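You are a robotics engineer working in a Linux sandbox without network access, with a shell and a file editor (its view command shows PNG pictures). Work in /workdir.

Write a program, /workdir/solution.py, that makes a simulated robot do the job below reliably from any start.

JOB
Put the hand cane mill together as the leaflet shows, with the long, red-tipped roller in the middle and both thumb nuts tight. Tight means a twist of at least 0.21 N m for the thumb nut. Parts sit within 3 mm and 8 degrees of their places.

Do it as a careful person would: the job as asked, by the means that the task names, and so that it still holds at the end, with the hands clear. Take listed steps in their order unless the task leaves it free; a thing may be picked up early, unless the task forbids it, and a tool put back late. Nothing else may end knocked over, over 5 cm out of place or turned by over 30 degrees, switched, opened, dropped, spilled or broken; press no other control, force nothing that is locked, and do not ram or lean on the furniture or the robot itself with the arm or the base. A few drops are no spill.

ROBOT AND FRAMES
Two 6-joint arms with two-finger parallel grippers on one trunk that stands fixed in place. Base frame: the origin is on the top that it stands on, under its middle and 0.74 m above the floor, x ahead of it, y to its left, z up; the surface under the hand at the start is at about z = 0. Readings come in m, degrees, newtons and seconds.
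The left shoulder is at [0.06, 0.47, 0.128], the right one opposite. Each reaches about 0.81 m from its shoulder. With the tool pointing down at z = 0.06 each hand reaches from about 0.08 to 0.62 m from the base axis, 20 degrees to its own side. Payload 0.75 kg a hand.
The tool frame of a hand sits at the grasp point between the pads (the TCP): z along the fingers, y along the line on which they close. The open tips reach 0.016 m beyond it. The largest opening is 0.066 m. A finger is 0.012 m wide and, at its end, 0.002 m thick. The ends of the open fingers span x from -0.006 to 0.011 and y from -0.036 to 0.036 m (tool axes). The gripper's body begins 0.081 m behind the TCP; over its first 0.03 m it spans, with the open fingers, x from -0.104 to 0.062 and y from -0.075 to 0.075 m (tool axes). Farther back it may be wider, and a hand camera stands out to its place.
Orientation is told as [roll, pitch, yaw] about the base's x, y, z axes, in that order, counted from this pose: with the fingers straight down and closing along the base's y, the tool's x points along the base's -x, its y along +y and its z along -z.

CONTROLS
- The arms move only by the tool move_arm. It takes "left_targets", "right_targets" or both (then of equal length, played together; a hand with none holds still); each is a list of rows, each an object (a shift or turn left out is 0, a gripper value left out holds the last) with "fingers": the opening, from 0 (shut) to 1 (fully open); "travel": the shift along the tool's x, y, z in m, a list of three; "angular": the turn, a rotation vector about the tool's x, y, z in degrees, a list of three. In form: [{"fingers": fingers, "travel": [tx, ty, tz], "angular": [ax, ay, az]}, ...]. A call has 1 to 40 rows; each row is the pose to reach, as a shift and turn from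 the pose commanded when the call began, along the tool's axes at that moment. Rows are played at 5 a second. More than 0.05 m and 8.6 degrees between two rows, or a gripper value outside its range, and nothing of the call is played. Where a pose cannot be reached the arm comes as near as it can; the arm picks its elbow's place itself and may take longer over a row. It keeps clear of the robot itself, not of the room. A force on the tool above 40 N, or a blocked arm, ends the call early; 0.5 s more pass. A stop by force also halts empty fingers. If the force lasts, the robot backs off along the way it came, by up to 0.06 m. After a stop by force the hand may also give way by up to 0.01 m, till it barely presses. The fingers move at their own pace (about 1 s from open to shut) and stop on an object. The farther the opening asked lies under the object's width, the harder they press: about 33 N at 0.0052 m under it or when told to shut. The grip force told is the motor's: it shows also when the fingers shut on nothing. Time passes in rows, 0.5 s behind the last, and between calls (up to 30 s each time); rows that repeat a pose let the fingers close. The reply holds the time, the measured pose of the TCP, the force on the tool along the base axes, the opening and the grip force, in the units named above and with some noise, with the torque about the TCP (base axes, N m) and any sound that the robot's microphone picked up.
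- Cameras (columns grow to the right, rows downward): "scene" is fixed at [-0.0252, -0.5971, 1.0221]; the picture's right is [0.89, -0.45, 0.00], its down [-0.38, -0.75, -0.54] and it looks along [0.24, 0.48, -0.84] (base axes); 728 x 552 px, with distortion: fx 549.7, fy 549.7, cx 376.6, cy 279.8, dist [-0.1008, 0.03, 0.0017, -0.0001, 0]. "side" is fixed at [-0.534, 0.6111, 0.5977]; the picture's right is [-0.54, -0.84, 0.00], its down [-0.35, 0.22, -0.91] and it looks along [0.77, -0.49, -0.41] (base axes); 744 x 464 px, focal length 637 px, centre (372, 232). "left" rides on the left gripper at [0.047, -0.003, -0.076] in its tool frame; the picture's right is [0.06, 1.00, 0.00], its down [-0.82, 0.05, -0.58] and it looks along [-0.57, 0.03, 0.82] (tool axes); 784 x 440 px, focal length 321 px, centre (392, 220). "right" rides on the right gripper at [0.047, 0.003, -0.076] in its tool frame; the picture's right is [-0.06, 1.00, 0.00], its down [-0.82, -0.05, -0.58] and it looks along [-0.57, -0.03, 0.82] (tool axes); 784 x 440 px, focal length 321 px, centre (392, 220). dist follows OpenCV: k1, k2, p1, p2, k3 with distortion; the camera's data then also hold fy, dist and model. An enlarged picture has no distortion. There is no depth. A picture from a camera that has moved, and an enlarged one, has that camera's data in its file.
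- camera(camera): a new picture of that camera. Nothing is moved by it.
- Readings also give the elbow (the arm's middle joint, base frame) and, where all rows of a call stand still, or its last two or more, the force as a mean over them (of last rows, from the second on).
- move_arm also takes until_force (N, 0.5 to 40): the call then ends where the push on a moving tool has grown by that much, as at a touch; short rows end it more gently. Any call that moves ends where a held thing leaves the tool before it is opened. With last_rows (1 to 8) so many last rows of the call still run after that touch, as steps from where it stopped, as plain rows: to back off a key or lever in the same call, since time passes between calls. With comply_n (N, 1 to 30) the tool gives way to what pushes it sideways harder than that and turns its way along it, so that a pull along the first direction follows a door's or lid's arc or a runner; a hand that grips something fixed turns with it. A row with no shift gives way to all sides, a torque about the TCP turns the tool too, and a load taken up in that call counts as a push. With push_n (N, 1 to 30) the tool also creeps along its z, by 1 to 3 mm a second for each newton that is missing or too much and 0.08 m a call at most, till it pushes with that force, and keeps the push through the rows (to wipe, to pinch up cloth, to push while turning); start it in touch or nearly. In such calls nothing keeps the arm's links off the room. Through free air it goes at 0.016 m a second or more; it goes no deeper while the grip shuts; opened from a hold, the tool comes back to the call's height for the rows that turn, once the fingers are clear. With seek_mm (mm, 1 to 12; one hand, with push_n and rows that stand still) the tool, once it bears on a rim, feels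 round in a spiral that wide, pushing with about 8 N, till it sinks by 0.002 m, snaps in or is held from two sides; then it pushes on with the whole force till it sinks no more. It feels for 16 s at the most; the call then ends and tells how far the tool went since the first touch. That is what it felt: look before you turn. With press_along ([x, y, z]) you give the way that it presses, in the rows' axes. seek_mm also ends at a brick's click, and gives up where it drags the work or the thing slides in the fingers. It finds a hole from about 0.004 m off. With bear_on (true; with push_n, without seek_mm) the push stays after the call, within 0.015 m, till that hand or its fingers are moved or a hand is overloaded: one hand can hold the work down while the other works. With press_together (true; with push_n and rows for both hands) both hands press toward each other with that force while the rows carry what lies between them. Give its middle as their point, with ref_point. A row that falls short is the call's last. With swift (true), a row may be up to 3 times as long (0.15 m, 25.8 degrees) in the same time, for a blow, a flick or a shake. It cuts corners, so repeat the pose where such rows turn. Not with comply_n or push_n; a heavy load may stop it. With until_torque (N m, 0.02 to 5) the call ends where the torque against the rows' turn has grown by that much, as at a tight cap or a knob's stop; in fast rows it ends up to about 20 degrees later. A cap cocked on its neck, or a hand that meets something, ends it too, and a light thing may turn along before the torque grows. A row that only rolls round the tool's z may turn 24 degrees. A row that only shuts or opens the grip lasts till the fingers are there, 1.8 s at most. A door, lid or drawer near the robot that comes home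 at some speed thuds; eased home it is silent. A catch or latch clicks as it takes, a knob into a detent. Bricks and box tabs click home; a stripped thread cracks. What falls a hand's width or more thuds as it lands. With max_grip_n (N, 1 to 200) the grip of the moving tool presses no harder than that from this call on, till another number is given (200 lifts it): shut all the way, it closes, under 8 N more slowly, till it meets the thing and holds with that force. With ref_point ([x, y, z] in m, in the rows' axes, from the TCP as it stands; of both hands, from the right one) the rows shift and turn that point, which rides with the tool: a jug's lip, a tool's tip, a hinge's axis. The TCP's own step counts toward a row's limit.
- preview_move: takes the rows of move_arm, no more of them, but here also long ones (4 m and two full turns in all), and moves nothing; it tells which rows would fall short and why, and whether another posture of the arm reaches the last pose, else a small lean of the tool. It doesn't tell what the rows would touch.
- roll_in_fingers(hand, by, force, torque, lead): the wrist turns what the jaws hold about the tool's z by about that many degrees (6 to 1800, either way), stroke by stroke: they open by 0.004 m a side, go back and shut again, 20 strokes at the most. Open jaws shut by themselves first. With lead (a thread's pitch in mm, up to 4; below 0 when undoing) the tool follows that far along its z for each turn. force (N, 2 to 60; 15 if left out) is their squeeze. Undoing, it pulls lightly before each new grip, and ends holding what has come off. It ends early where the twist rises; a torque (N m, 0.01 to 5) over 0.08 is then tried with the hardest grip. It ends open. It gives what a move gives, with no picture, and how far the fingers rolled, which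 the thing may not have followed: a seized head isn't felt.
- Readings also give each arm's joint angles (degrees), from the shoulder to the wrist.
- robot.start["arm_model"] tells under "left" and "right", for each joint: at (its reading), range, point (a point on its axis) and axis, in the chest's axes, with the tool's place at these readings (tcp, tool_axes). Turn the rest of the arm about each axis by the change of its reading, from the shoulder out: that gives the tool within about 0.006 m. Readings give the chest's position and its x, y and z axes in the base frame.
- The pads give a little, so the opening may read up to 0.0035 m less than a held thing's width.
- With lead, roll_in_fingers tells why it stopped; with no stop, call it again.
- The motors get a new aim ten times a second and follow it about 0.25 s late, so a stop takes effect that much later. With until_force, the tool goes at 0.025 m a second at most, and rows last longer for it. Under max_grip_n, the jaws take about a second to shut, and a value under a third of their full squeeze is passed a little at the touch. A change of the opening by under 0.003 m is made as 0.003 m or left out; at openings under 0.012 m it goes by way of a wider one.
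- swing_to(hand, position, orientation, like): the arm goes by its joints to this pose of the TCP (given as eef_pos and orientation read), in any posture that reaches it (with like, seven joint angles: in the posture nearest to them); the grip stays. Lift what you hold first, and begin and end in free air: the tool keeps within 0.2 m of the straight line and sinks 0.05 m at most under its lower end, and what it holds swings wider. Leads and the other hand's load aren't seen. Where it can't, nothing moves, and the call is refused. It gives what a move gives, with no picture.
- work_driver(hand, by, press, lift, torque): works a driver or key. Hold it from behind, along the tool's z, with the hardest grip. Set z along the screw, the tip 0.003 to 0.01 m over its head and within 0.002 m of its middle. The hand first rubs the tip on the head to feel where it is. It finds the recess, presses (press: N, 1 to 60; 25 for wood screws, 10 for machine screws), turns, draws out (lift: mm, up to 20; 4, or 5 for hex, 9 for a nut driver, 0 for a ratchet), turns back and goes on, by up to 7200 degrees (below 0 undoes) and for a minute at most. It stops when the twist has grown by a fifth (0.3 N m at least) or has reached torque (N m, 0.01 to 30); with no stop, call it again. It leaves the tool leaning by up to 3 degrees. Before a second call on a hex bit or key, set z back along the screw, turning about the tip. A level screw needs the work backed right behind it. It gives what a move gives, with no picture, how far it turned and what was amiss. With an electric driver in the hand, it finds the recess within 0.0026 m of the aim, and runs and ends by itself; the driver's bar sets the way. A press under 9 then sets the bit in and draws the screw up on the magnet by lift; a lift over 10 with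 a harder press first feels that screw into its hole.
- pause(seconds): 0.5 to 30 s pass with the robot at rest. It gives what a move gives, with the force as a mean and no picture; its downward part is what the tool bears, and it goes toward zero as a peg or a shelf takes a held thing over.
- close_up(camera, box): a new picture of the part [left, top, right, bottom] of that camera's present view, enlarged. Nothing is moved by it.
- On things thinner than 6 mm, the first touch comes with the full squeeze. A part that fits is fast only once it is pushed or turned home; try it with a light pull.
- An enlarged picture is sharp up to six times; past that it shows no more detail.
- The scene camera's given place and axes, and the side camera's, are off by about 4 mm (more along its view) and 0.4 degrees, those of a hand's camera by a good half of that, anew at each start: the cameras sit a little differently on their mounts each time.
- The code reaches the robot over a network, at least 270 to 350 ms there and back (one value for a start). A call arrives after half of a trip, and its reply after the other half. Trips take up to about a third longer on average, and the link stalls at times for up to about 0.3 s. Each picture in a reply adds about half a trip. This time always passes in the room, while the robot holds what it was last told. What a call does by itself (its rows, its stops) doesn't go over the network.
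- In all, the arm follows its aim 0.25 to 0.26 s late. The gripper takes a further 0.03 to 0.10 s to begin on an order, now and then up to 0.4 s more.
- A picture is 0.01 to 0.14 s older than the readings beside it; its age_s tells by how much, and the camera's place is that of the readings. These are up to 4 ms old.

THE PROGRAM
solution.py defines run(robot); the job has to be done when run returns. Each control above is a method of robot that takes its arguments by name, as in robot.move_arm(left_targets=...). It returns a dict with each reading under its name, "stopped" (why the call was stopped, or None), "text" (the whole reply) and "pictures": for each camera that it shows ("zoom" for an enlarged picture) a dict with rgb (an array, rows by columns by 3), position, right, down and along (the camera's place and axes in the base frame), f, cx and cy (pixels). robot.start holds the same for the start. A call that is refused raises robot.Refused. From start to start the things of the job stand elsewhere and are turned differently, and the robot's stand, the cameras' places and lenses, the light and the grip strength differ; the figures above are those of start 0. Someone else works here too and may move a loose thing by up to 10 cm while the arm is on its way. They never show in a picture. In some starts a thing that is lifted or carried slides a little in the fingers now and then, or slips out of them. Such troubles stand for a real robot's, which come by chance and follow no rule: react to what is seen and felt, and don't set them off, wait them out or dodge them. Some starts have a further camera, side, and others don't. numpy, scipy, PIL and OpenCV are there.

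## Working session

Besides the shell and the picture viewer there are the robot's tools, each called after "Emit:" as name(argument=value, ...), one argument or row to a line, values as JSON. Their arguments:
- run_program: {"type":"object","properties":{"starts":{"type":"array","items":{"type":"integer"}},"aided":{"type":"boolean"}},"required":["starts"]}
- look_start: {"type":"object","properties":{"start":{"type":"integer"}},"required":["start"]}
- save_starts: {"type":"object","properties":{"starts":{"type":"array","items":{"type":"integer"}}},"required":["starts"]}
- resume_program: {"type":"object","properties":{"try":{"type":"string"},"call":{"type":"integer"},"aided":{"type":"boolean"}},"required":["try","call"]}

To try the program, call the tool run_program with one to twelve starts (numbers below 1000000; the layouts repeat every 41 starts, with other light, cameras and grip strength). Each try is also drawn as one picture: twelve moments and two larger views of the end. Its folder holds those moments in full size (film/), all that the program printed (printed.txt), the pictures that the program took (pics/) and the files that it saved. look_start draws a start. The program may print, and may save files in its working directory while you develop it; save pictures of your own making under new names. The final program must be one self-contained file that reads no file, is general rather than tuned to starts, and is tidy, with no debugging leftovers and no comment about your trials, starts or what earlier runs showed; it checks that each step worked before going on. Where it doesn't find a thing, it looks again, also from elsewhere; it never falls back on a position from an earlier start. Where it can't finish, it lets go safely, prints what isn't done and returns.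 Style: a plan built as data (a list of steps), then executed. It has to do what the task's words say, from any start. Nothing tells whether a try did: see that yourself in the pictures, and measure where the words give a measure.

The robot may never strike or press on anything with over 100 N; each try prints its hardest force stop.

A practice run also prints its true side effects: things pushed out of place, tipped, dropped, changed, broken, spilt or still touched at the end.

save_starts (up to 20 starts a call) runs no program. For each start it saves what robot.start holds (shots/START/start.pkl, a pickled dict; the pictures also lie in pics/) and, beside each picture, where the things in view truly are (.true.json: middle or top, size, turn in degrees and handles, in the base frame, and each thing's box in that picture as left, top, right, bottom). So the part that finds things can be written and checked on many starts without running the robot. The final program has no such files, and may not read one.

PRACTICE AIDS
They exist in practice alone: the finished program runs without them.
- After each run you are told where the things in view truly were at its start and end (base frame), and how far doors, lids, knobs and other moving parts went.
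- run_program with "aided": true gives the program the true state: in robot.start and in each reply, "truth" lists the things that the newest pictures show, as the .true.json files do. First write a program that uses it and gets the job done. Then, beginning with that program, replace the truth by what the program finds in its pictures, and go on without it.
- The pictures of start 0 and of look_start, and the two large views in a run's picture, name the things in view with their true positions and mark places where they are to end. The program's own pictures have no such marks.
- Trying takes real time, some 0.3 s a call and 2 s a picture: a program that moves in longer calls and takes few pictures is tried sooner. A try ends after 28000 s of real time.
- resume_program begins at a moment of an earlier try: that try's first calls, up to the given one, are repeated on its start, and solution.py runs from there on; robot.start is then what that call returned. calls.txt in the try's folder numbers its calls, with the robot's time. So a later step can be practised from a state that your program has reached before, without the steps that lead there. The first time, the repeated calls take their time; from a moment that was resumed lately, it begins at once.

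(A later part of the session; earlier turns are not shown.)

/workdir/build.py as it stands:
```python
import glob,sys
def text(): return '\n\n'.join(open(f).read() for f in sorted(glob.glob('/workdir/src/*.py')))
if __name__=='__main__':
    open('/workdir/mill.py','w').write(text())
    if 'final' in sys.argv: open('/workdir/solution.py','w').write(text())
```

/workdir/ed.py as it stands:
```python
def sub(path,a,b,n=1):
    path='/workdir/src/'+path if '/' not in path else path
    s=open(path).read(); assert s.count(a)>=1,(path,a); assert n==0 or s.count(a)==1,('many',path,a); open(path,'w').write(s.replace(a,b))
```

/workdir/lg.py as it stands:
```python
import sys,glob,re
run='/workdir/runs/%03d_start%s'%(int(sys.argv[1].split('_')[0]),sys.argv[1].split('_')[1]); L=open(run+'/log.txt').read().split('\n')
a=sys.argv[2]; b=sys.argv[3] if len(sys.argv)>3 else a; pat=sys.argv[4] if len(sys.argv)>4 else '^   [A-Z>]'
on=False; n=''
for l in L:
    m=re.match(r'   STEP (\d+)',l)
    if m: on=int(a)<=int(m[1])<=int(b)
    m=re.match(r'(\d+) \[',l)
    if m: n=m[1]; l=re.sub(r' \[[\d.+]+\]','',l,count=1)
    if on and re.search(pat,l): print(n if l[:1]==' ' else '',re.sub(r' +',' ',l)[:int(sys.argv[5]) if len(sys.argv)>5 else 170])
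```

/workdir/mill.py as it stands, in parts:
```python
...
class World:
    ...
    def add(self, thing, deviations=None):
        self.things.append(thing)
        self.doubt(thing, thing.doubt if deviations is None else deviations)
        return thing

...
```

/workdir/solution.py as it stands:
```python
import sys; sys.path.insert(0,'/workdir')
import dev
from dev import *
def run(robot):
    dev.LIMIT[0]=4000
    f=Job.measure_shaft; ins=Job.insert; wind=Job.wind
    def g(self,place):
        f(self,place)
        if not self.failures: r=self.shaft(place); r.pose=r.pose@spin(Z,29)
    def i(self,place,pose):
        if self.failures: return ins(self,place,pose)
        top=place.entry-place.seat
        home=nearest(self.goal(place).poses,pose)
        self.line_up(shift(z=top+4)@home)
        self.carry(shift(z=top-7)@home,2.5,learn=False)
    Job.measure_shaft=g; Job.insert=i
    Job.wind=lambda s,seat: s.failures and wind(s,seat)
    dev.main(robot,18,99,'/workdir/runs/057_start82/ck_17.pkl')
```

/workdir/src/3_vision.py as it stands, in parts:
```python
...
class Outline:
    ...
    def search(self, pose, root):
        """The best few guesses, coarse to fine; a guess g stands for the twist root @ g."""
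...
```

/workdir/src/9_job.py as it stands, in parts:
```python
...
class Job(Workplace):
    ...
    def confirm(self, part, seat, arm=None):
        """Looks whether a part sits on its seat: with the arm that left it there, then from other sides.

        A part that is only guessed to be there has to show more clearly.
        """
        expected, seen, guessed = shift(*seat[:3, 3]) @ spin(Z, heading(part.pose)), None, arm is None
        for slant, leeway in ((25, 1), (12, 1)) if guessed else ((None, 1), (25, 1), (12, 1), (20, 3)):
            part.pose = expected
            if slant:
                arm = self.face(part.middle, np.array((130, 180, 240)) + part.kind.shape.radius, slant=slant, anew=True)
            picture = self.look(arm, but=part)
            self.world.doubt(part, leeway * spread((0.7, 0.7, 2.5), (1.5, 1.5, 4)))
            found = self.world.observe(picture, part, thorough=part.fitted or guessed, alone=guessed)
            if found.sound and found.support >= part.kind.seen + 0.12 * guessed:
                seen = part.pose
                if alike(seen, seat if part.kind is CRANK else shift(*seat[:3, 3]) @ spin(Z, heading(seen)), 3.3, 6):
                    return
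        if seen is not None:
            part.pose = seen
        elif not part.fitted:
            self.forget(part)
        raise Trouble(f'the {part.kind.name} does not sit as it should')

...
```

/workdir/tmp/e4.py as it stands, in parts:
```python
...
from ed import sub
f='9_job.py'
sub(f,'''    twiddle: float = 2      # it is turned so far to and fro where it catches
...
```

```bash
cd /workdir && python3 lg.py 60_82 0 130 'LOAD|>|WEAVE|CHOOSE|SEATED|FORGET|ADD|STEP|gear:|CANDS|CARRY' 170 | head -120
```

```text
  STEP 18 fit the right gear cpu 1
4  gear: sup 0.59 sur 1.3 len 460 d [ 0.31 0.17 0.12 -0.24 -0.04 -0.08]
4  CHOOSE gear [127. -55. -0.] 0/24 right angle 14 w 27 tilt 14
8  gear: sup 0.57 sur 0.2 len 789 d [ 0. 0.13 0.09 -0.02 0.03 -0.05]
8  gear: sup 0.50 sur 1.1 len 791 d [ 0.03 0.13 0.01 -0.01 2.2 -1.92]
8  gear: sup 0.50 sur 3.0 len 791 d [-0. 0.13 0.01 -0.18 -6.67 5.74]
8  gear: sup 0.51 sur 3.0 len 793 d [ 0. 0.14 0.01 0.07 6.75 -5.84]
8  gear: sup 0.51 sur 1.0 len 793 d [-0.03 0.15 0.01 -0.09 -2.11 1.81]
13  gear: sup 0.63 sur 0.3 len 945 d [ 0.05 0.67 0.38 0.02 0.23 -0.06]
13  LOAD True [ 0.54 -0.65 0.7 0.23 -0.18 -0.44] gap 26.0
15  gear: sup 0.61 sur 0.1 len 930 d [-0.01 0.09 0.16 -0.35 -0.02 -0.01]
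15  LOAD True [ 0.53 -0.64 0.76 -0.04 -0.41 -0.43] gap 26.0
18  gear: sup 0.60 sur 0.2 len 944 d [-0. -0.02 -0.39 0.27 -0.03 0.08]
18  gear: sup 0.46 sur 1.3 len 130 d [-0.19 -0.69 0.46 -0.16 0.11 0.21]
18  LOAD True [ 0.43 -0.5 0.51 0.19 -0.25 -0.36] gap 26.0
19  CARRY [298.8 -99.5 153.6] miss [-0.7 0. -0.9]
20  CARRY [298.9 -99.6 153.6] miss [-1.2 0.6 -0.6]
21  CARRY [299. -99.7 153.6] miss [0.8 0.2 0.3]
22  CARRY [298.7 -99.8 153.6] miss [-1. -0.8 -2.9]
23  CARRY [298.8 -99.6 153.6] miss [0.7 0.5 1.6]
24  CARRY [298.7 -99.7 142.6] miss [-0.2 1.1 4.1]
33  gear: sup 0.33 sur 1.2 len 416 d [-0.03 -0.39 0.1 -0.19 0.04 0.04]
33  gear: sup 0.51 sur 0.7 len 370 d [ 0.02 0.1 0.03 -0.44 0.05 0.1 ]
33  gear: sup 0.08 sur 1.6 len 763 d [-0.02 3.03 -1.95 0.3 0.62 -0.5 ]
36  gear: sup 0.50 sur 1.7 len 545 d [-0.04 -0.43 0.03 -0.2 0.22 0.22]
36  gear: sup 0.54 sur 0.7 len 375 d [ 0.04 -0.15 0.03 -0.23 0.07 -0.04]
36  gear: sup 0.05 sur 1.0 len 826 d [ 0.1 0.56 0.11 0.75 1.23 -1.74]
38  gear: sup 0.53 sur 1.0 len 471 d [-0.16 -0.13 -0.03 -0.04 0.16 0.01]
38  gear: sup 0.08 sur 1.4 len 845 d [-0.52 0.84 -1.06 0.17 2.86 -3.38]
40  gear: sup 0.33 sur 1.2 len 186 d [ 0.32 -0.01 0.09 0.02 0.02 -0. ]
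40  gear: sup 0.59 sur 4.6 len 939 d [ -4.91 9.86 -15.48 -17.07 -0.72 1.59]
40  FORGET gear [ 299. -100. 127.]
40  > Trying to fit the right gear: the gear does not sit as it should
41  ADD gear [ 299. -100. 138.] 0/-121
43  gear: sup 0.47 sur 0.5 len 198 d [ 0.04 -0.07 -0.04 -0.07 -0.02 -0.01]
43  gear: sup 0.15 sur 3.5 len 807 d [ 1.95 0.59 -1.1 -1.65 -4.58 0.62]
43  gear: sup 0.13 sur 2.6 len 802 d [ 1.58 0.3 -0.36 -0.72 -2.95 -0.37]
43  gear: sup 0.11 sur 2.5 len 816 d [ 1.42 0.45 -0.53 -0.66 -0.7 -2.59]
43  gear: sup 0.11 sur 2.1 len 826 d [-0.46 2.63 -1.31 0.42 -2.32 3.45]
43  gear: sup 0.15 sur 3.6 len 811 d [ 1.83 0.62 -1.12 -1.32 2.39 -5.83]
45  gear: sup 0.67 sur 0.8 len 834 d [-0.24 0.01 0.1 0.07 -0.06 -0.1 ]
45  gear: sup 0.53 sur 0.9 len 684 d [-0.08 0.05 0.04 -0. 0.19 0.11]
45  gear: sup 0.09 sur 2.2 len 868 d [ 1.07 1.85 -1.25 0.47 1.08 -3.22]
45  gear: sup 0.07 sur 1.9 len 875 d [ 0.52 1.95 -1.85 0.91 1.58 -3.74]
45  gear: sup 0.07 sur 1.8 len 867 d [ 0.71 1.45 -1.13 0.69 -2.54 2.38]
45  gear: sup 0.10 sur 2.1 len 860 d [ 1.03 1.48 -1.07 0.9 -0.64 -1.52]
45  gear: sup 0.11 sur 2.2 len 874 d [ 1.14 1.85 -1.5 0.54 -0.93 -1.23]
45  FORGET gear [ 299. -100. 127.]
47  gear: sup 0.38 sur 1.0 len 289 d [-0.21 -0.23 0.09 -0.04 0.04 0.01]
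50  gear: sup 0.50 sur 0.5 len 381 d [ 0.06 -0.11 -0.05 0.02 0.03 0.02]
57  CANDS gge90(359,-97)=0.20 gge90(359,-107)=0.20 gge90(359,-78)=0.16 gge0(305,-94)=0.16 gge180(310,-88)=0.15 gge0(291,-111)=0.15 gge180(299,-112)=0.14 gge0(300,-112)=0.14 
57  CANDS cpu 10
73  gear: sup 0.25 sur 0.6 len 168 d [ 0.1 -0.24 0.2 -0. 0.02 0.01]
90  CANDS gge90(547,-246)=0.45 gge90(547,-252)=0.43 gge90(548,-259)=0.43 gge90(370,-26)=0.32 gge180(515,-768)=0.25 gge180(522,-766)=0.25 gge180(538,-768)=0.25 gge180(551,-76
101  CANDS gge90(554,-223)=0.25 gge90(554,-255)=0.22 gge90(554,-249)=0.21 cpu 26
101  CANDS cpu 26
103  gear: sup 0.47 sur 1.2 len 521 d [ 0.33 0.07 0.13 0.06 -0.02 -0. ]
106  gear: sup 0.49 sur 1.2 len 508 d [ 0.09 -0.29 -0.2 0.03 -0.02 -0.02]
106  gear: sup 0.68 sur 0.4 len 473 d [ 0.03 -0.01 -0.09 -0. 0.03 -0.05]
113  CANDS gge90(367,1)=0.19 gge90(367,-8)=0.18 gge90(367,-18)=0.16 gge0(322,-77)=0.16 gge180(314,-74)=0.16 gge180(322,-32)=0.15 gge180(322,-71)=0.14 gge0(364,-37)=0.07 gge0(
113  CANDS cpu 30
126  CANDS gge180(522,-785)=0.14 gge0(534,-768)=0.13 gge0(540,-768)=0.13 gge90(493,-759)=0.13 gge180(539,-766)=0.13 gge90(499,-759)=0.13 gge90(469,-759)=0.13 gge180(529,-769)
126  CANDS cpu 36
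138  CANDS gge90(531,-762)=0.22 gge90(544,-761)=0.19 gge90(513,-762)=0.18 gge180(594,-773)=0.13 gge0(565,-776)=0.13 gge180(585,-771)=0.12 gge0(584,-779)=0.11 gge0(591,-759)=0
138  CANDS cpu 42
143  gear: sup 0.63 sur 0.2 len 553 d [ 0.03 0.01 -0.07 0.04 0.02 -0.01]
143  gear: sup 0.51 sur 0.6 len 451 d [-0.07 -0.14 -0.06 0.01 0.03 -0.01]
150  CANDS gge90(365,-108)=0.19 gge90(365,-114)=0.16 gge90(365,-94)=0.13 gge0(342,-135)=0.13 gge0(305,-94)=0.12 gge180(314,-75)=0.12 gge0(284,-132)=0.11 gge180(303,-114)=0.10
150  CANDS cpu 48
150  CANDS cpu 48
150  > Trying to fit the right gear: cannot find a gear
151  ADD gear [ 299. -100. 138.] 0/-121
153  gear: sup 0.36 sur 1.9 len 232 d [ 0.12 0.38 0.38 0.06 0.03 -0.01]
153  gear: sup 0.07 sur 2.6 len 848 d [-0.5 -1.64 -4.96 -1.35 -0.33 -3.37]
153  gear: sup 0.10 sur 2.6 len 847 d [ 0.5 -1.42 -3.92 -2.24 -0.77 -0.53]
153  gear: sup 0.12 sur 2.7 len 835 d [ 0.47 -1.56 -3.82 -1.89 -0.84 2.18]
153  gear: sup 0.11 sur 2.4 len 849 d [ 0.33 -1.44 -4.23 -1.3 -0.69 1.7 ]
153  gear: sup 0.07 sur 2.2 len 844 d [ 0.46 -1.21 -3.64 -1.5 -0.83 0.74]
155  gear: sup 0.24 sur 0.7 len 159 d [ 0.1 0.12 0.11 0. -0.01 0.02]
155  gear: sup 0.07 sur 2.2 len 822 d [ 1.15 -0.36 -0.6 -0.86 -1.09 -2.43]
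155  gear: sup 0.10 sur 2.4 len 837 d [ 0.73 -0.55 -2.14 -1.52 0.12 -3.6 ]
155  gear: sup 0.11 sur 2.8 len 838 d [ 1.01 -0.49 -2.15 -1.72 0.35 -5.15]
155  gear: sup 0.08 sur 1.3 len 822 d [-0.45 -0.27 -1.01 -0.17 0.18 2.77]
155  gear: sup 0.08 sur 0.8 len 822 d [ 0.03 -0.35 -0.7 -0.56 -0.21 -0.09]
155  FORGET gear [ 299. -100. 127.]
157  gear: sup 0.46 sur 0.5 len 436 d [-0.06 0.11 0.06 -0.04 0.05 0.03]
157  gear: sup 0.38 sur 0.9 len 338 d [-0.24 -0.03 0.11 0.01 0.02 0.02]
166  CANDS gge90(273,-185)=0.35 gge90(306,-186)=0.30 gge90(298,-186)=0.24 gge0(300,-197)=0.16 gge0(305,-90)=0.15 gge0(291,-197)=0.14 gge180(304,-113)=0.13 gge180(305,-100)=0.
166  CANDS cpu 55
172  gear: sup 0.39 sur 0.7 len 206 d [-0.22 -0.31 0.21 -0.01 -0.01 -0. ]
182  gear: sup 0.25 sur 0.4 len 169 d [ 0.04 -0.15 0.12 0.02 0.02 0.01]
199  CANDS gge90(546,-246)=0.44 gge90(547,-252)=0.44 gge90(355,-86)=0.38 gge180(551,-768)=0.25 gge180(536,-768)=0.24 gge180(95,-764)=0.24 gge0(286,33)=0.21 gge180(286,33)=0.2
210  CANDS gge90(554,-249)=0.20 gge90(555,-255)=0.20 gge90(555,-264)=0.19 cpu 76
210  CANDS cpu 76
215  gear: sup 0.52 sur 0.2 len 420 d [ 0.03 -0.03 -0.04 0. 0.04 0.01]
222  CANDS gge89(344,-74)=0.27 gge89(344,-67)=0.26 gge180(307,-93)=0.16 gge0(334,-137)=0.15 gge0(307,-93)=0.13 gge90(365,-127)=0.13 gge180(313,-74)=0.13 gge180(307,-127)=0.11
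222  CANDS cpu 81
234  CANDS gge90(535,-759)=0.23 gge90(503,-759)=0.17 gge90(510,-759)=0.16 gge180(525,-774)=0.12 gge0(552,-822)=0.11 gge0(534,-794)=0.11 gge0(571,-816)=0.10 gge180(534,-821)=0
234  CANDS cpu 86
244  CANDS gge180(106,-768)=0.14 gge90(74,-770)=0.14 gge90(79,-779)=0.14 gge90(152,-775)=0.13 gge0(110,-768)=0.11 gge0(118,-758)=0.11 gge180(78,-775)=0.11 gge0(118,-804)=0.11
244  CANDS cpu 91
244  CANDS cpu 91
244  > Trying to fit the right gear: cannot find a gear
245  ADD gear [ 299. -100. 138.] 0/-121
247  gear: sup 0.40 sur 1.1 len 254 d [ 0.03 0.23 0.23 0.03 0.02 -0.01]
247  gear: sup 0.08 sur 1.9 len 845 d [ 0.43 -1.09 -3.1 -0.46 -0.9 1.89]
247  gear: sup 0.09 sur 2.5 len 836 d [ 0.66 -1.39 -4.03 -1.23 -1.31 -2.45]
247  gear: sup 0.09 sur 2.6 len 851 d [ 0.09 -1.64 -4.98 -1.18 -0.29 2.27]
247  gear: sup 0.11 sur 2.3 len 832 d [ 0.8 -1.18 -3.67 -1.3 -0.91 -0.19]
247  gear: sup 0.10 sur 2.6 len 849 d [ 0.89 -1.15 -3.89 -0.59 -1.04 3.22]
249  gear: sup 0.34 sur 1.0 len 176 d [ 0.14 0.21 0.13 -0.03 0.01 0.01]
249  gear: sup 0.10 sur 1.5 len 811 d [ 0.86 -0.01 -0.28 -0.2 -0.99 -1.81]
249  gear: sup 0.07 sur 2.0 len 810 d [ 0.85 -0.69 0.24 -1.3 -0.19 -3.53]
249  gear: sup 0.10 sur 2.4 len 820 d [ 0.69 -0.2 -2.38 -1.41 0.07 -5.02]
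249  gear: sup 0.07 sur 2.2 len 823 d [ 0.33 -0.45 -0.81 -1.28 2.06 -6.71]
249  gear: sup 0.09 sur 1.0 len 831 d [ 0.23 -0.45 0.05 -0.96 0.56 0.4 ]
249  FORGET gear [ 299. -100. 127.]
251  gear: sup 0.30 sur 0.9 len 297 d [-0.28 -0.11 0.11 -0.01 0.01 0.01]
260  CANDS gge90(365,-144)=0.20 gge90(320,-190)=0.20 gge90(365,-137)=0.19 gge180(308,-112)=0.15 gge0(297,-197)=0.14 gge0(301,-92)=0.13 gge180(335,-119)=0.10 gge180(321,-170)=
260  CANDS cpu 97Exception ignored on flushing sys.stdout:
BrokenPipeError: [Errno 32] Broken pipe
```

View /workdir/runs/060_start82/film.png

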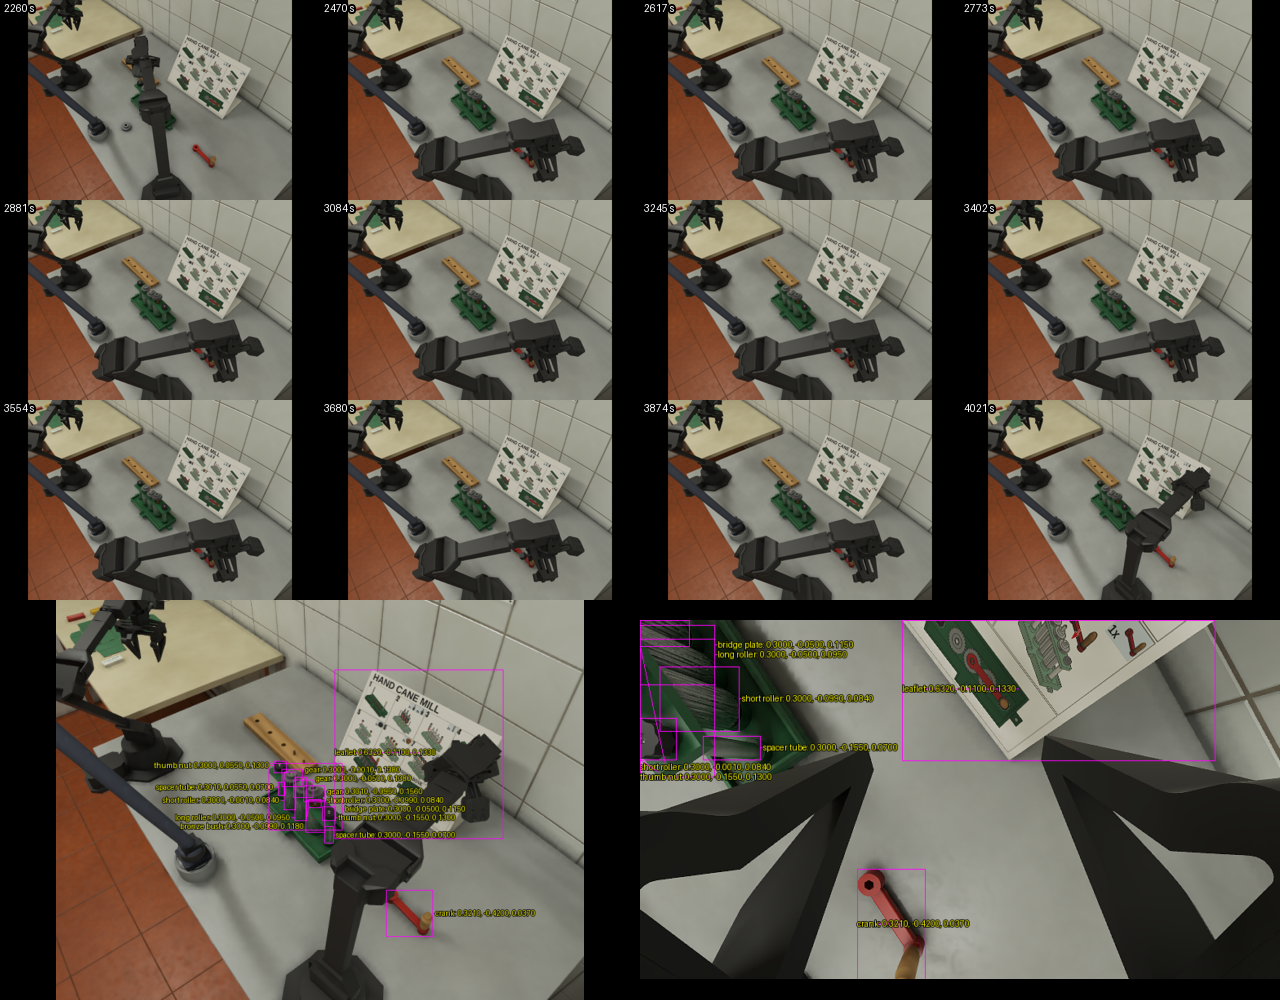

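```bash
cd /workdir && python3 - <<'E'
from ed import sub
sub('9_job.py','''        for slant, leeway in ((25, 1), (12, 1)) if guessed else ((None, 1), (25, 1), (12, 1), (20, 3)):
''','''        for slant, leeway in ((25, 1), (12, 1)) if guessed else ((None, 1), (25, 1), (12, 1), (20, 4), (10, 4)):
''')
E
python3 build.py; sed -i 's/LIMIT\[0\]=4000/LIMIT[0]=3150/' solution.py
```

```text
(no output)
```

Emit:
resume_program(
  try="057_start82",
  call=795,
)

```text
start 82: the program ran to its end; ended at 2726 s after 184 calls; force stops 0; side effects: none; picture: runs/061_start82/film.png
truly, at the start (base frame, m): bronze bush middle [0.373, 0.018, 0.009], turned 149.0 degrees; short roller middle [0.332, 0.163, 0.064], turned 153.0 degrees; gear middle [0.127, -0.335, 0.011], turned -112.0 degrees; bronze bush middle [0.534, 0.148, 0.009], turned -43.0 degrees; long roller middle [0.217, 0.014, 0.075], turned 69.0 degrees; gear middle [0.533, -0.42, 0.011], turned -72.0 degrees; bronze bush middle [0.148, 0.285, 0.009], turned -95.0 degrees; short roller middle [0.313, 0.47, 0.064], turned 42.0 degrees; gear middle [0.128, -0.056, 0.011], turned -36.0 degrees; spacer tube middle [0.425, 0.175, 0.062], turned -90.0 degrees; spacer tube middle [0.425, 0.125, 0.062], turned -90.0 degrees; bridge plate middle [0.444, -0.167, 0.006], turned 91.0 degrees; crank middle [0.321, -0.42, 0.037], turned -91.0 degrees; thumb nut middle [0.122, -0.195, 0.009], turned 17.0 degrees; thumb nut middle [0.215, -0.457, 0.009], turned 165.0 degrees; draining block middle [0.425, 0.265, 0.02], turned -90.0 degrees
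truly, at the end (base frame, m): short roller middle [0.3, -0.099, 0.084], turned 30.0 degrees; gear middle [0.3, -0.001, 0.138], turned 45.0 degrees; long roller middle [0.3, -0.05, 0.095], turned 90.0 degrees; gear middle [0.3, -0.051, 0.138], turned 29.0 degrees; short roller middle [0.3, -0.001, 0.084], turned -15.0 degrees; gear middle [0.3, -0.099, 0.138], turned -149.0 degrees; spacer tube middle [0.3, -0.155, 0.07], turned 128.0 degrees; spacer tube middle [0.301, 0.055, 0.07], turned -126.0 degrees; bridge plate middle [0.3, -0.05, 0.115], turned 90.0 degrees; crank middle [0.3, -0.104, 0.183], turned -90.0 degrees; thumb nut middle [0.3, 0.055, 0.13], turned -76.0 degrees; thumb nut middle [0.3, -0.155, 0.13], turned -151.0 degrees
Trying to fit the right gear: the gear does not sit as it should
Trying to fit the crank: the crank does not sit as it should
DONE
184 calls cpu 23 MB 241
```

```bash
cd /workdir && python3 build.py && timeout 400 python3 dry.py 3 2>&1 | tail -5; python3 build.py final; cp solution.py final_061.py; wc solution.py; awk 'length>120' solution.py | head; python3 -m pyflakes solution.py 2>&1 | head; python3 - <<'E'
import re,collections
s=open('/workdir/solution.py').read()
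c=collections.Counter(re.findall(r'[A-Za-z_]\w*',s))
import ast
t=ast.parse(s)
names=set()
for n in ast.walk(t):
    if isinstance(n,(ast.FunctionDef,ast.ClassDef)): names.add(n.name)
    if isinstance(n,ast.Name) and isinstance(n.ctx,ast.Store): names.add(n.id)
    if isinstance(n,ast.Attribute) and isinstance(n.ctx,ast.Store): names.add(n.attr)
    if isinstance(n,ast.alias): names.add(n.asname or n.name)
    if isinstance(n,ast.arg): names.add(n.arg)
print([n for n in names if c[n]<2])
print([l for l in s.split('\n') if re.search(r'open\(|pickle|start \d|trial|debug|TODO|workdir|truth|imwrite',l)])
E
head -40 solution.py
```

```text
3 (300, -50) 16 l14 l7 l0>r7 l7 l0>r7 r7 r21 r0 r14 l7 r21 r7 r14 r14 r0 t 1229 calls 409 cpu 21
  2245  12817 108481 solution.py
python3.13: No module named pyflakes
['run']
['    trial, supports, chosen = world.scratch(), {}, {}', '            trial.doubt(guess, np.maximum(spread((raster.slack + 1, raster.slack + 1, 0.3), (0.2, 0.2, 4)),', '                result = trial.observe(picture, guess, close, alone=True)']
"""Puts the hand cane mill together.

The parts are found by matching edge models to the pictures.  The same matches calibrate the
arms, whose readings are off by degrees.  The job is the list PLAN; each of its steps picks a
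part up (handing it on by way of the table where one grip will not do), fits it and checks it.

Lengths are in mm and angles in degrees.  A pose is a 4 x 4 matrix; a twist is a small change of
pose, a shift followed by a rotation vector in radians.
"""
import contextlib
import functools
import itertools
import math
import re
from collections import Counter
from dataclasses import dataclass, replace

import cv2
import numpy as np
from scipy.linalg import block_diag
from scipy.spatial import ConvexHull
from scipy.spatial.transform import Rotation

X, Y, Z = 0, 1, 2
RANDOM = np.random.default_rng(0)


class Trouble(Exception):
    """Something went otherwise than planned; the step may be tried again."""


# ---------------------------------------------------------------- poses

def shift(x=0, y=0, z=0):
    offset = np.stack(np.broadcast_arrays(x, y, z), -1)
    pose = np.tile(np.eye(4), offset.shape[:-1] + (1, 1))
    pose[..., :3, 3] = offset
    return pose
```

Emit:
run_program(
  starts=[40,92,93,94,95,96,97,98,99,100],
)

```text
start 40: the program ran to its end; ended at 769 s after 269 calls; force stops 1, the hardest at 54 N; side effects: none; picture: runs/062_start40/film.png
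truly, at the start (base frame, m): bronze bush middle [0.173, 0.099, 0.009], turned -129.0 degrees; short roller middle [0.279, 0.106, 0.064], turned -106.0 degrees; gear middle [0.246, -0.324, 0.011], turned -40.0 degrees; bronze bush middle [0.241, 0.409, 0.009], turned 69.0 degrees; long roller middle [0.563, 0.308, 0.024], turned -91.0 degrees; gear middle [0.165, -0.212, 0.011], turned 71.0 degrees; bronze bush middle [0.171, -0.059, 0.009], turned -51.0 degrees; short roller middle [0.24, 0.237, 0.064], turned 66.0 degrees; gear middle [0.072, -0.326, 0.011], turned -77.0 degrees; spacer tube middle [0.434, 0.17, 0.062], turned -88.0 degrees; spacer tube middle [0.436, 0.12, 0.062], turned -88.0 degrees; bridge plate middle [0.433, -0.161, 0.006], turned -102.0 degrees; crank middle [0.461, -0.48, 0.037], turned 62.0 degrees; thumb nut middle [0.36, -0.378, 0.009], turned 77.0 degrees; thumb nut middle [0.294, -0.411, 0.009], turned -158.0 degrees; draining block middle [0.431, 0.26, 0.02], turned -88.0 degrees
truly, at the end (base frame, m): bronze bush middle [0.173, 0.099, 0.009], turned -129.0 degrees; short roller middle [0.279, 0.106, 0.064], turned -106.0 degrees; gear middle [0.246, -0.324, 0.011], turned -40.0 degrees; bronze bush middle [0.241, 0.409, 0.009], turned 69.0 degrees; long roller middle [0.3, -0.1, 0.095], turned -90.0 degrees; gear middle [0.165, -0.212, 0.011], turned 71.0 degrees; bronze bush middle [0.171, -0.059, 0.009], turned -51.0 degrees; short roller middle [0.24, 0.237, 0.064], turned 66.0 degrees; gear middle [0.072, -0.326, 0.011], turned -77.0 degrees; spacer tube middle [0.434, 0.17, 0.062], turned -88.0 degrees; spacer tube middle [0.436, 0.12, 0.062], turned -88.0 degrees; bridge plate middle [0.433, -0.161, 0.006], turned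 -102.0 degrees; crank middle [0.461, -0.48, 0.037], turned 62.0 degrees; thumb nut middle [0.36, -0.378, 0.009], turned 77.0 degrees; thumb nut middle [0.294, -0.411, 0.009], turned -158.0 degrees; leaflet middle [0.604, -0.022, 0.133], turned -90.0 degrees
Trying to fit the middle roller: left arm stopped: stopped in row 3 (left hand): the force on the tool passed its limit at 54 N (the readings are from after the stop); the commanded pose is now the measured one
Trying to fit the middle roller: row 1 steps farther than a row can; nothing moved
Trying to fit the middle roller: row 1 steps farther than a row can; nothing moved
Trying to fit the middle roller: row 1 steps farther than a row can; nothing moved
Trying to fit the middle roller: row 1 steps farther than a row can; nothing moved
Trying to fit the middle roller: row 1 steps farther than a row can; nothing moved
Trying to fit the middle roller: row 1 steps farther than a row can; nothing moved
Trying to fit the middle roller: row 1 steps farther than a row can; nothing moved
Trying to fit the middle roller: row 1 steps farther than a row can; nothing moved
Not done: fit the middle roller; fit the left roller; fit the right roller; fit the left spacer tube; fit the right spacer tube; fit the bridge plate; fit the left thumb nut; tighten the left thumb nut; fit the right thumb nut; tighten the right thumb nut; fit the middle bush; fit the left bush; fit the right bush; fit the middle gear; fit the left gear; fit the right gear; fit the crank; take the hands away

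start 92: the program ran to its end; ended at 2304 s after 821 calls; force stops 0; side effects: none; picture: runs/062_start92/film.png
truly, at the start (base frame, m): bronze bush middle [0.189, -0.16, 0.009], turned 61.0 degrees; short roller middle [0.298, 0.245, 0.064], turned 134.0 degrees; gear middle [0.164, -0.232, 0.011], turned 82.0 degrees; bronze bush middle [0.106, 0.129, 0.009], turned -174.0 degrees; long roller middle [0.3, 0.133, 0.075], turned 175.0 degrees; gear middle [0.196, -0.35, 0.011], turned -67.0 degrees; bronze bush middle [0.517, 0.085, 0.009], turned -59.0 degrees; short roller middle [0.628, 0.249, 0.064], turned -86.0 degrees; gear middle [0.141, -0.587, 0.011], turned 116.0 degrees; spacer tube middle [0.425, 0.075, 0.062], turned -90.0 degrees; spacer tube middle [0.425, 0.025, 0.062], turned -90.0 degrees; bridge plate middle [0.451, -0.194, 0.006], turned -107.0 degrees; crank middle [0.411, -0.418, 0.037], turned -169.0 degrees; thumb nut middle [0.289, -0.412, 0.009], turned -125.0 degrees; thumb nut middle [0.442, -0.491, 0.009], turned 40.0 degrees; draining block middle [0.425, 0.165, 0.02], turned -90.0 degrees
truly, at the end (base frame, m): bronze bush middle [0.3, -0.15, 0.118], turned 54.0 degrees; short roller middle [0.3, -0.101, 0.084], turned 75.0 degrees; gear middle [0.3, -0.15, 0.138], turned 88.0 degrees; bronze bush middle [0.3, -0.199, 0.118], turned -167.0 degrees; long roller middle [0.3, -0.15, 0.095], turned 90.0 degrees; gear middle [0.3, -0.1, 0.138], turned -45.0 degrees; bronze bush middle [0.3, -0.1, 0.118], turned -119.0 degrees; short roller middle [0.3, -0.199, 0.084], turned 135.0 degrees; gear middle [0.3, -0.2, 0.138], turned -104.0 degrees; spacer tube middle [0.3, -0.045, 0.07], turned -128.0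 degrees; spacer tube middle [0.299, -0.255, 0.07], turned -97.0 degrees; bridge plate middle [0.3, -0.149, 0.115], turned -90.0 degrees; crank middle [0.3, -0.203, 0.184], turned -90.0 degrees; thumb nut middle [0.3, -0.255, 0.13], turned -107.0 degrees; thumb nut middle [0.3, -0.045, 0.13], turned 47.0 degrees
The mill is together.

start 93: the program ran to its end; ended at 2796 s after 1018 calls; force stops 0; side effects: none; picture: runs/062_start93/film.png
truly, at the start (base frame, m): bronze bush middle [0.188, 0.148, 0.009], turned -169.0 degrees; short roller middle [0.333, 0.329, 0.064], turned 89.0 degrees; gear middle [0.128, 0.02, 0.011], turned 120.0 degrees; bronze bush middle [0.316, 0.259, 0.009], turned -173.0 degrees; long roller middle [0.493, 0.217, 0.075], turned -93.0 degrees; gear middle [0.278, -0.264, 0.011], turned 166.0 degrees; bronze bush middle [0.163, 0.205, 0.009], turned 12.0 degrees; short roller middle [0.303, 0.534, 0.064], turned 108.0 degrees; gear middle [0.075, -0.254, 0.011], turned 152.0 degrees; spacer tube middle [0.425, 0.275, 0.062], turned -90.0 degrees; spacer tube middle [0.425, 0.225, 0.062], turned -90.0 degrees; bridge plate middle [0.464, 0.037, 0.006], turned 84.0 degrees; crank middle [0.404, -0.314, 0.037], turned 19.0 degrees; thumb nut middle [0.364, -0.198, 0.009], turned 49.0 degrees; thumb nut middle [0.196, -0.24, 0.009], turned -32.0 degrees; draining block middle [0.425, 0.365, 0.02], turned -90.0 degrees
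truly, at the end (base frame, m): short roller middle [0.3, 0.099, 0.084], turned 61.0 degrees; gear middle [0.3, 0.05, 0.138], turned -91.0 degrees; long roller middle [0.3, 0.05, 0.095], turned -89.0 degrees; gear middle [0.3, 0.099, 0.138], turned -59.0 degrees; bronze bush middle [0.3, 0.099, 0.118], turned 15.0 degrees; short roller middle [0.3, 0.0, 0.084], turned 15.0 degrees; gear middle [0.3, 0.0, 0.138], turned 75.0 degrees; spacer tube middle [0.3, 0.155, 0.07], turned -127.0 degrees; spacer tube middle [0.3, -0.055, 0.07], turned -97.0 degrees; bridge plate middle [0.3, 0.049, 0.115], turned 90.0 degrees; crank middle [0.3, -0.004, 0.183], turned -89.0 degrees; thumb nut middle [0.3, -0.055, 0.13], turned 26.0 degrees; thumb nut middle [0.3, 0.155, 0.13], turned -155.0 degrees; draining block middle [0.425, 0.365, 0.02], turned -90.0 degrees
Trying to fit the middle gear: left arm stopped: stopped in row 6 (left hand): the held thing left the tool; the commanded pose is now the measured one
Trying to fit the crank: the crank will not go home
Trying to fit the crank: right arm stopped: stopped in row 4 (right hand): the held thing left the tool; the commanded pose is now the measured one
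The mill is together.

start 94: the program ran to its end; ended at 1212 s after 438 calls; force stops 0; side effects: none; picture: runs/062_start94/film.png
truly, at the start (base frame, m): bronze bush middle [0.15, 0.324, 0.009], turned -153.0 degrees; short roller middle [0.236, 0.165, 0.064], turned 136.0 degrees; gear middle [0.42, -0.284, 0.011], turned 33.0 degrees; bronze bush middle [0.472, 0.418, 0.009], turned -175.0 degrees; long roller middle [0.428, 0.085, 0.075], turned -17.0 degrees; gear middle [0.018, -0.244, 0.011], turned -128.0 degrees; bronze bush middle [0.349, 0.096, 0.009], turned 117.0 degrees; short roller middle [0.244, 0.386, 0.064], turned 3.0 degrees; gear middle [0.239, -0.233, 0.011], turned 102.0 degrees; spacer tube middle [0.375, 0.225, 0.062], turned -90.0 degrees; spacer tube middle [0.375, 0.175, 0.062], turned -90.0 degrees; bridge plate middle [0.405, -0.094, 0.006], turned -77.0 degrees; crank middle [0.357, -0.435, 0.037], turned 9.0 degrees; thumb nut middle [0.082, -0.025, 0.009], turned -55.0 degrees; thumb nut middle [0.172, -0.24, 0.009], turned -44.0 degrees; draining block middle [0.375, 0.315, 0.02], turned -90.0 degrees
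truly, at the end (base frame, m): bronze bush middle [0.15, 0.324, 0.009], turned -153.0 degrees; short roller middle [0.25, -0.05, 0.084], turned 121.0 degrees; gear middle [0.42, -0.284, 0.011], turned 33.0 degrees; bronze bush middle [0.472, 0.418, 0.009], turned -175.0 degrees; long roller middle [0.25, 0.0, 0.095], turned -60.0 degrees; gear middle [0.018, -0.244, 0.011], turned -128.0 degrees; bronze bush middle [0.349, 0.096, 0.009], turned 117.0 degrees; short roller middle [0.25, 0.049, 0.084], turned -46.0 degrees; gear middle [0.239, -0.233, 0.011], turned 102.0 degrees; spacer tube middle [0.25, -0.105, 0.07], turned -158.0 degrees; spacer tube middle [0.249, 0.105, 0.07], turned -114.0 degrees; bridge plate middle [0.25, 0.001, 0.115], turned -90.0 degrees; crank middle [0.357, -0.435, 0.037], turned 9.0 degrees; thumb nut middle [0.147, -0.052, 0.009], turned 0.0 degrees; thumb nut middle [0.25, 0.105, 0.13], turned -64.0 degrees; draining block middle [0.375, 0.315, 0.02], turned -90.0 degrees
Trying to fit the right thumb nut: cannot get at a thumb nut
Trying to fit the right thumb nut: cannot get at a thumb nut
Trying to fit the right thumb nut: cannot get at a thumb nut
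Trying to fit the right thumb nut: cannot get at a thumb nut
Trying to fit the right thumb nut: cannot get at a thumb nut
Trying to fit the right thumb nut: cannot get at a thumb nut
Trying to fit the right thumb nut: cannot get at a thumb nut
Trying to fit the right thumb nut: cannot get at a thumb nut
Trying to fit the right thumb nut: cannot get at a thumb nut
Not done: fit the right thumb nut; tighten the right thumb nut; fit the middle bush; fit the left bush; fit the right bush; fit the middle gear; fit the left gear; fit the right gear; fit the crank; take the hands away

start 95: the program ran to its end; ended at 4204 s after 1492 calls; force stops 0; side effects: none; picture: runs/062_start95/film.png
truly, at the start (base frame, m): bronze bush middle [0.4, 0.238, 0.009], turned 68.0 degrees; short roller middle [0.256, 0.14, 0.064], turned 72.0 degrees; gear middle [0.373, -0.335, 0.011], turned -40.0 degrees; bronze bush middle [0.158, 0.363, 0.009], turned -162.0 degrees; long roller middle [0.12, 0.079, 0.075], turned -32.0 degrees; gear middle [0.087, -0.072, 0.011], turned -90.0 degrees; bronze bush middle [0.11, 0.276, 0.009], turned -158.0 degrees; short roller middle [0.451, 0.393, 0.024], turned -91.0 degrees; gear middle [0.262, -0.458, 0.011], turned -2.0 degrees; spacer tube middle [0.325, 0.175, 0.062], turned -90.0 degrees; spacer tube middle [0.325, 0.125, 0.062], turned -90.0 degrees; bridge plate middle [0.372, -0.064, 0.006], turned -89.0 degrees; crank middle [0.022, -0.28, 0.037], turned 147.0 degrees; thumb nut middle [0.293, 0.041, 0.009], turned -18.0 degrees; thumb nut middle [0.347, -0.235, 0.009], turned -3.0 degrees; draining block middle [0.325, 0.265, 0.02], turned -90.0 degrees
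truly, at the end (base frame, m): bronze bush middle [0.2, -0.05, 0.118], turned 54.0 degrees; short roller middle [0.2, -0.001, 0.084], turned 0.0 degrees; gear middle [0.2, -0.05, 0.138], turned 27.0 degrees; bronze bush middle [0.2, -0.099, 0.118], turned -50.0 degrees; long roller middle [0.2, -0.05, 0.095], turned -33.0 degrees; gear middle [0.581, -0.602, 0.011], turned 50.0 degrees; bronze bush middle [0.2, 0.0, 0.118], turned -137.0 degrees; short roller middle [0.2, -0.099, 0.084], turned -75.0 degrees; gear middle [0.2, 0.0, 0.138], turned 120.0 degrees; spacer tube middle [0.2, 0.055, 0.07], turned -120.0 degrees; spacer tube middle [0.2, -0.155, 0.07], turned -99.0 degrees; bridge plate middle [0.2, -0.05, 0.115], turned -90.0 degrees; crank middle [0.022, -0.28, 0.037], turned 147.0 degrees; thumb nut middle [0.2, 0.055, 0.13], turned -67.0 degrees; thumb nut middle [0.2, -0.155, 0.13], turned -16.0 degrees; draining block middle [0.325, 0.265, 0.02], turned -90.0 degrees
Trying to fit the right gear: the gear is not where it was
Trying to fit the right gear: right arm stopped: stopped in row 13 (right hand): the held thing left the tool; the commanded pose is now the measured one
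Trying to fit the right gear: cannot find a gear
Trying to fit the right gear: cannot find a gear
Trying to fit the right gear: cannot find a gear
Trying to fit the right gear: cannot find a gear
Trying to fit the right gear: cannot find a gear
Trying to fit the right gear: cannot find a gear
Trying to fit the right gear: cannot find a gear
Not done: fit the right gear; fit the crank; take the hands away

start 96: the program ran to its end; ended at 2342 s after 809 calls; force stops 0; side effects: none; picture: runs/062_start96/film.png
truly, at the start (base frame, m): bronze bush middle [0.21, 0.073, 0.009], turned -91.0 degrees; short roller middle [0.316, 0.298, 0.064], turned 78.0 degrees; gear middle [0.591, -0.146, 0.011], turned 148.0 degrees; bronze bush middle [0.11, 0.314, 0.009], turned -161.0 degrees; long roller middle [0.159, 0.173, 0.075], turned -74.0 degrees; gear middle [0.154, -0.328, 0.011], turned -51.0 degrees; bronze bush middle [0.547, 0.368, 0.009], turned 170.0 degrees; short roller middle [0.314, 0.532, 0.064], turned 14.0 degrees; gear middle [0.285, -0.448, 0.011], turned 26.0 degrees; spacer tube middle [0.441, 0.277, 0.062], turned -87.0 degrees; spacer tube middle [0.444, 0.227, 0.062], turned -87.0 degrees; bridge plate middle [0.42, -0.026, 0.006], turned -82.0 degrees; crank middle [0.388, -0.278, 0.037], turned 52.0 degrees; thumb nut middle [0.131, 0.098, 0.009], turned 113.0 degrees; thumb nut middle [0.287, -0.148, 0.009], turned 69.0 degrees; draining block middle [0.436, 0.366, 0.02], turned -87.0 degrees
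truly, at the end (base frame, m): bronze bush middle [0.301, 0.002, 0.118], turned -132.0 degrees; short roller middle [0.301, 0.001, 0.084], turned 46.0 degrees; gear middle [0.301, 0.002, 0.138], turned 166.0 degrees; bronze bush middle [0.3, 0.1, 0.118], turned -139.0 degrees; long roller middle [0.3, 0.05, 0.095], turned -30.0 degrees; gear middle [0.3, 0.1, 0.138], turned 180.0 degrees; short roller middle [0.3, 0.1, 0.084], turned -60.0 degrees; gear middle [0.3, 0.05, 0.138], turned -91.0 degrees; spacer tube middle [0.301, 0.155, 0.07], turned -128.0 degrees; spacer tube middle [0.3, -0.055, 0.07], turned 96.0 degrees; bridge plate middle [0.301, 0.051, 0.115], turned -90.0 degrees; crank middle [0.3, -0.003, 0.184], turned -90.0 degrees; thumb nut middle [0.3, 0.155, 0.13], turned -146.0 degrees; thumb nut middle [0.3, -0.055, 0.13], turned 103.0 degrees; draining block middle [0.436, 0.367, 0.02], turned -87.0 degrees
Trying to fit the left gear: the gear is not where it was
The mill is together.

start 97: the program ran to its end; ended at 2441 s after 886 calls; force stops 0; side effects: none; picture: runs/062_start97/film.png
truly, at the start (base frame, m): bronze bush middle [0.22, 0.36, 0.009], turned -155.0 degrees; short roller middle [0.537, 0.289, 0.064], turned 84.0 degrees; gear middle [0.151, -0.089, 0.011], turned -102.0 degrees; bronze bush middle [0.399, 0.498, 0.009], turned 67.0 degrees; long roller middle [0.29, 0.338, 0.024], turned 89.0 degrees; gear middle [0.355, -0.41, 0.011], turned 170.0 degrees; bronze bush middle [0.135, 0.157, 0.009], turned -166.0 degrees; short roller middle [0.335, 0.569, 0.064], turned -92.0 degrees; gear middle [0.192, -0.174, 0.011], turned -68.0 degrees; spacer tube middle [0.427, 0.203, 0.062], turned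 -89.0 degrees; spacer tube middle [0.428, 0.153, 0.062], turned -89.0 degrees; bridge plate middle [0.447, -0.034, 0.006], turned -74.0 degrees; crank middle [0.207, -0.38, 0.037], turned 135.0 degrees; thumb nut middle [0.39, -0.195, 0.009], turned -174.0 degrees; thumb nut middle [0.108, -0.262, 0.009], turned -72.0 degrees; draining block middle [0.427, 0.293, 0.02], turned -89.0 degrees
truly, at the end (base frame, m): bronze bush middle [0.3, 0.05, 0.118], turned -178.0 degrees; short roller middle [0.3, -0.049, 0.084], turned 31.0 degrees; gear middle [0.3, -0.049, 0.138], turned 151.0 degrees; bronze bush middle [0.3, 0.0, 0.118], turned 12.0 degrees; long roller middle [0.3, 0.0, 0.095], turned 29.0 degrees; gear middle [0.3, 0.049, 0.138], turned 0.0 degrees; bronze bush middle [0.3, -0.049, 0.118], turned 110.0 degrees; short roller middle [0.3, 0.05, 0.084], turned -180.0 degrees; gear middle [0.3, 0.0, 0.138], turned -89.0 degrees; spacer tube middle [0.3, 0.106, 0.07], turned -115.0 degrees; spacer tube middle [0.3, -0.104, 0.07], turned 172.0 degrees; bridge plate middle [0.3, 0.0, 0.115], turned -90.0 degrees; crank middle [0.3, -0.053, 0.183], turned -91.0 degrees; thumb nut middle [0.3, 0.105, 0.13], turned 72.0 degrees; thumb nut middle [0.3, -0.105, 0.13], turned -20.0 degrees; draining block middle [0.427, 0.293, 0.02], turned -89.0 degrees
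Trying to fit the middle gear: the gear is not where it was
The mill is together.

start 98: the program ran to its end; ended at 2321 s after 860 calls; force stops 0; side effects: none; picture: runs/062_start98/film.png
truly, at the start (base frame, m): bronze bush middle [0.229, 0.269, 0.009], turned -132.0 degrees; short roller middle [0.251, 0.192, 0.064], turned 155.0 degrees; gear middle [0.029, -0.093, 0.011], turned 113.0 degrees; bronze bush middle [0.22, 0.116, 0.009], turned 87.0 degrees; long roller middle [0.234, 0.047, 0.075], turned -95.0 degrees; gear middle [0.078, -0.236, 0.011], turned -46.0 degrees; bronze bush middle [0.139, 0.306, 0.009], turned 146.0 degrees; short roller middle [0.24, 0.406, 0.064], turned -175.0 degrees; gear middle [0.211, -0.642, 0.011], turned -151.0 degrees; spacer tube middle [0.34, 0.053, 0.062], turned -90.0 degrees; spacer tube middle [0.34, 0.003, 0.062], turned -90.0 degrees; bridge plate middle [0.382, -0.189, 0.006], turned -88.0 degrees; crank middle [0.31, -0.422, 0.037], turned -90.0 degrees; thumb nut middle [0.25, -0.363, 0.009], turned 125.0 degrees; thumb nut middle [0.385, -0.415, 0.009], turned -79.0 degrees; draining block middle [0.34, 0.143, 0.02], turned -90.0 degrees
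truly, at the end (base frame, m): bronze bush middle [0.2, -0.15, 0.118], turned -172.0 degrees; short roller middle [0.2, -0.101, 0.084], turned -120.0 degrees; gear middle [0.2, -0.199, 0.138], turned 90.0 degrees; bronze bush middle [0.2, -0.101, 0.118], turned 71.0 degrees; long roller middle [0.2, -0.151, 0.095], turned -29.0 degrees; gear middle [0.2, -0.1, 0.138], turned -120.0 degrees; bronze bush middle [0.2, -0.2, 0.118], turned 111.0 degrees; short roller middle [0.2, -0.2, 0.084], turned 150.0 degrees; gear middle [0.2, -0.151, 0.138], turned -29.0 degrees; spacer tube middle [0.2, -0.254, 0.07], turned -98.0 degrees; spacer tube middle [0.2, -0.045, 0.07], turned -40.0 degrees; bridge plate middle [0.2, -0.151, 0.115], turned -90.0 degrees; crank middle [0.2, -0.204, 0.183], turned -89.0 degrees; thumb nut middle [0.2, -0.255, 0.13], turned 113.0 degrees; thumb nut middle [0.2, -0.045, 0.13], turned -77.0 degrees
The mill is together.

start 99: the program ran to its end; ended at 2219 s after 805 calls; force stops 0; side effects: none; picture: runs/062_start99/film.png
truly, at the start (base frame, m): bronze bush middle [0.172, -0.025, 0.009], turned 117.0 degrees; short roller middle [0.528, 0.267, 0.064], turned 76.0 degrees; gear middle [0.165, 0.101, 0.011], turned 80.0 degrees; bronze bush middle [0.157, 0.27, 0.009], turned -91.0 degrees; long roller middle [0.281, 0.313, 0.075], turned 7.0 degrees; gear middle [0.402, -0.426, 0.011], turned -26.0 degrees; bronze bush middle [0.337, 0.472, 0.009], turned -73.0 degrees; short roller middle [0.549, 0.416, 0.064], turned 173.0 degrees; gear middle [0.218, -0.336, 0.011], turned -121.0 degrees; spacer tube middle [0.425, 0.175, 0.062], turned -90.0 degrees; spacer tube middle [0.425, 0.125, 0.062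], turned -90.0 degrees; bridge plate middle [0.421, -0.046, 0.006], turned -95.0 degrees; crank middle [0.381, -0.279, 0.037], turned 1.0 degrees; thumb nut middle [0.14, -0.173, 0.009], turned 165.0 degrees; thumb nut middle [0.109, -0.328, 0.009], turned -114.0 degrees; draining block middle [0.425, 0.265, 0.02], turned -90.0 degrees
truly, at the end (base frame, m): bronze bush middle [0.3, -0.05, 0.118], turned 24.0 degrees; short roller middle [0.3, -0.1, 0.084], turned -61.0 degrees; gear middle [0.301, -0.1, 0.138], turned -61.0 degrees; bronze bush middle [0.3, -0.1, 0.118], turned 98.0 degrees; long roller middle [0.3, -0.05, 0.095], turned -29.0 degrees; gear middle [0.301, -0.05, 0.138], turned 31.0 degrees; bronze bush middle [0.3, -0.001, 0.118], turned -128.0 degrees; short roller middle [0.3, -0.001, 0.084], turned 105.0 degrees; gear middle [0.3, -0.001, 0.138], turned -135.0 degrees; spacer tube middle [0.3, -0.155, 0.07], turned -176.0 degrees; spacer tube middle [0.3, 0.054, 0.07], turned -99.0 degrees; bridge plate middle [0.3, -0.051, 0.115], turned -90.0 degrees; crank middle [0.302, -0.103, 0.185], turned -89.0 degrees; thumb nut middle [0.3, 0.055, 0.13], turned 73.0 degrees; thumb nut middle [0.3, -0.155, 0.13], turned -156.0 degrees
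The mill is together.

start 100: the program ran to its end; ended at 2402 s after 866 calls; force stops 0; side effects: none; picture: runs/062_start100/film.png
truly, at the start (base frame, m): bronze bush middle [0.268, 0.231, 0.009], turned 176.0 degrees; short roller middle [0.547, 0.222, 0.024], turned 89.0 degrees; gear middle [0.225, -0.596, 0.011], turned -94.0 degrees; bronze bush middle [0.14, 0.05, 0.009], turned -136.0 degrees; long roller middle [0.296, 0.369, 0.075], turned -73.0 degrees; gear middle [0.131, -0.133, 0.011], turned 117.0 degrees; bronze bush middle [0.354, 0.09, 0.009], turned 176.0 degrees; short roller middle [0.136, 0.295, 0.064], turned 75.0 degrees; gear middle [0.181, -0.341, 0.011], turned 30.0 degrees; spacer tube middle [0.425, 0.075, 0.062], turned -90.0 degrees; spacer tube middle [0.425, 0.025, 0.062], turned -90.0 degrees; bridge plate middle [0.45, -0.216, 0.006], turned -101.0 degrees; crank middle [0.597, -0.386, 0.037], turned -49.0 degrees; thumb nut middle [0.274, -0.383, 0.009], turned -11.0 degrees; thumb nut middle [0.281, -0.518, 0.009], turned 30.0 degrees; draining block middle [0.425, 0.165, 0.02], turned -90.0 degrees
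truly, at the end (base frame, m): bronze bush middle [0.3, -0.15, 0.118], turned 131.0 degrees; short roller middle [0.3, -0.199, 0.084], turned 60.0 degrees; gear middle [0.3, -0.151, 0.138], turned -29.0 degrees; bronze bush middle [0.3, -0.199, 0.118], turned 105.0 degrees; long roller middle [0.3, -0.15, 0.095], turned -150.0 degrees; gear middle [0.3, -0.199, 0.138], turned 1.0 degrees; bronze bush middle [0.3, -0.1, 0.118], turned 123.0 degrees; short roller middle [0.3, -0.1, 0.084], turned -150.0 degrees; gear middle [0.3, -0.1, 0.138], turned 30.0 degrees; spacer tube middle [0.3, -0.045, 0.07], turned -128.0 degrees; spacer tube middle [0.3, -0.254, 0.07], turned -102.0 degrees; bridge plate middle [0.3, -0.15, 0.115], turned -90.0 degrees; crank middle [0.3, -0.204, 0.183], turned -90.0 degrees; thumb nut middle [0.3, -0.255, 0.13], turned -78.0 degrees; thumb nut middle [0.3, -0.045, 0.13], turned 119.0 degrees
The mill is together.
```

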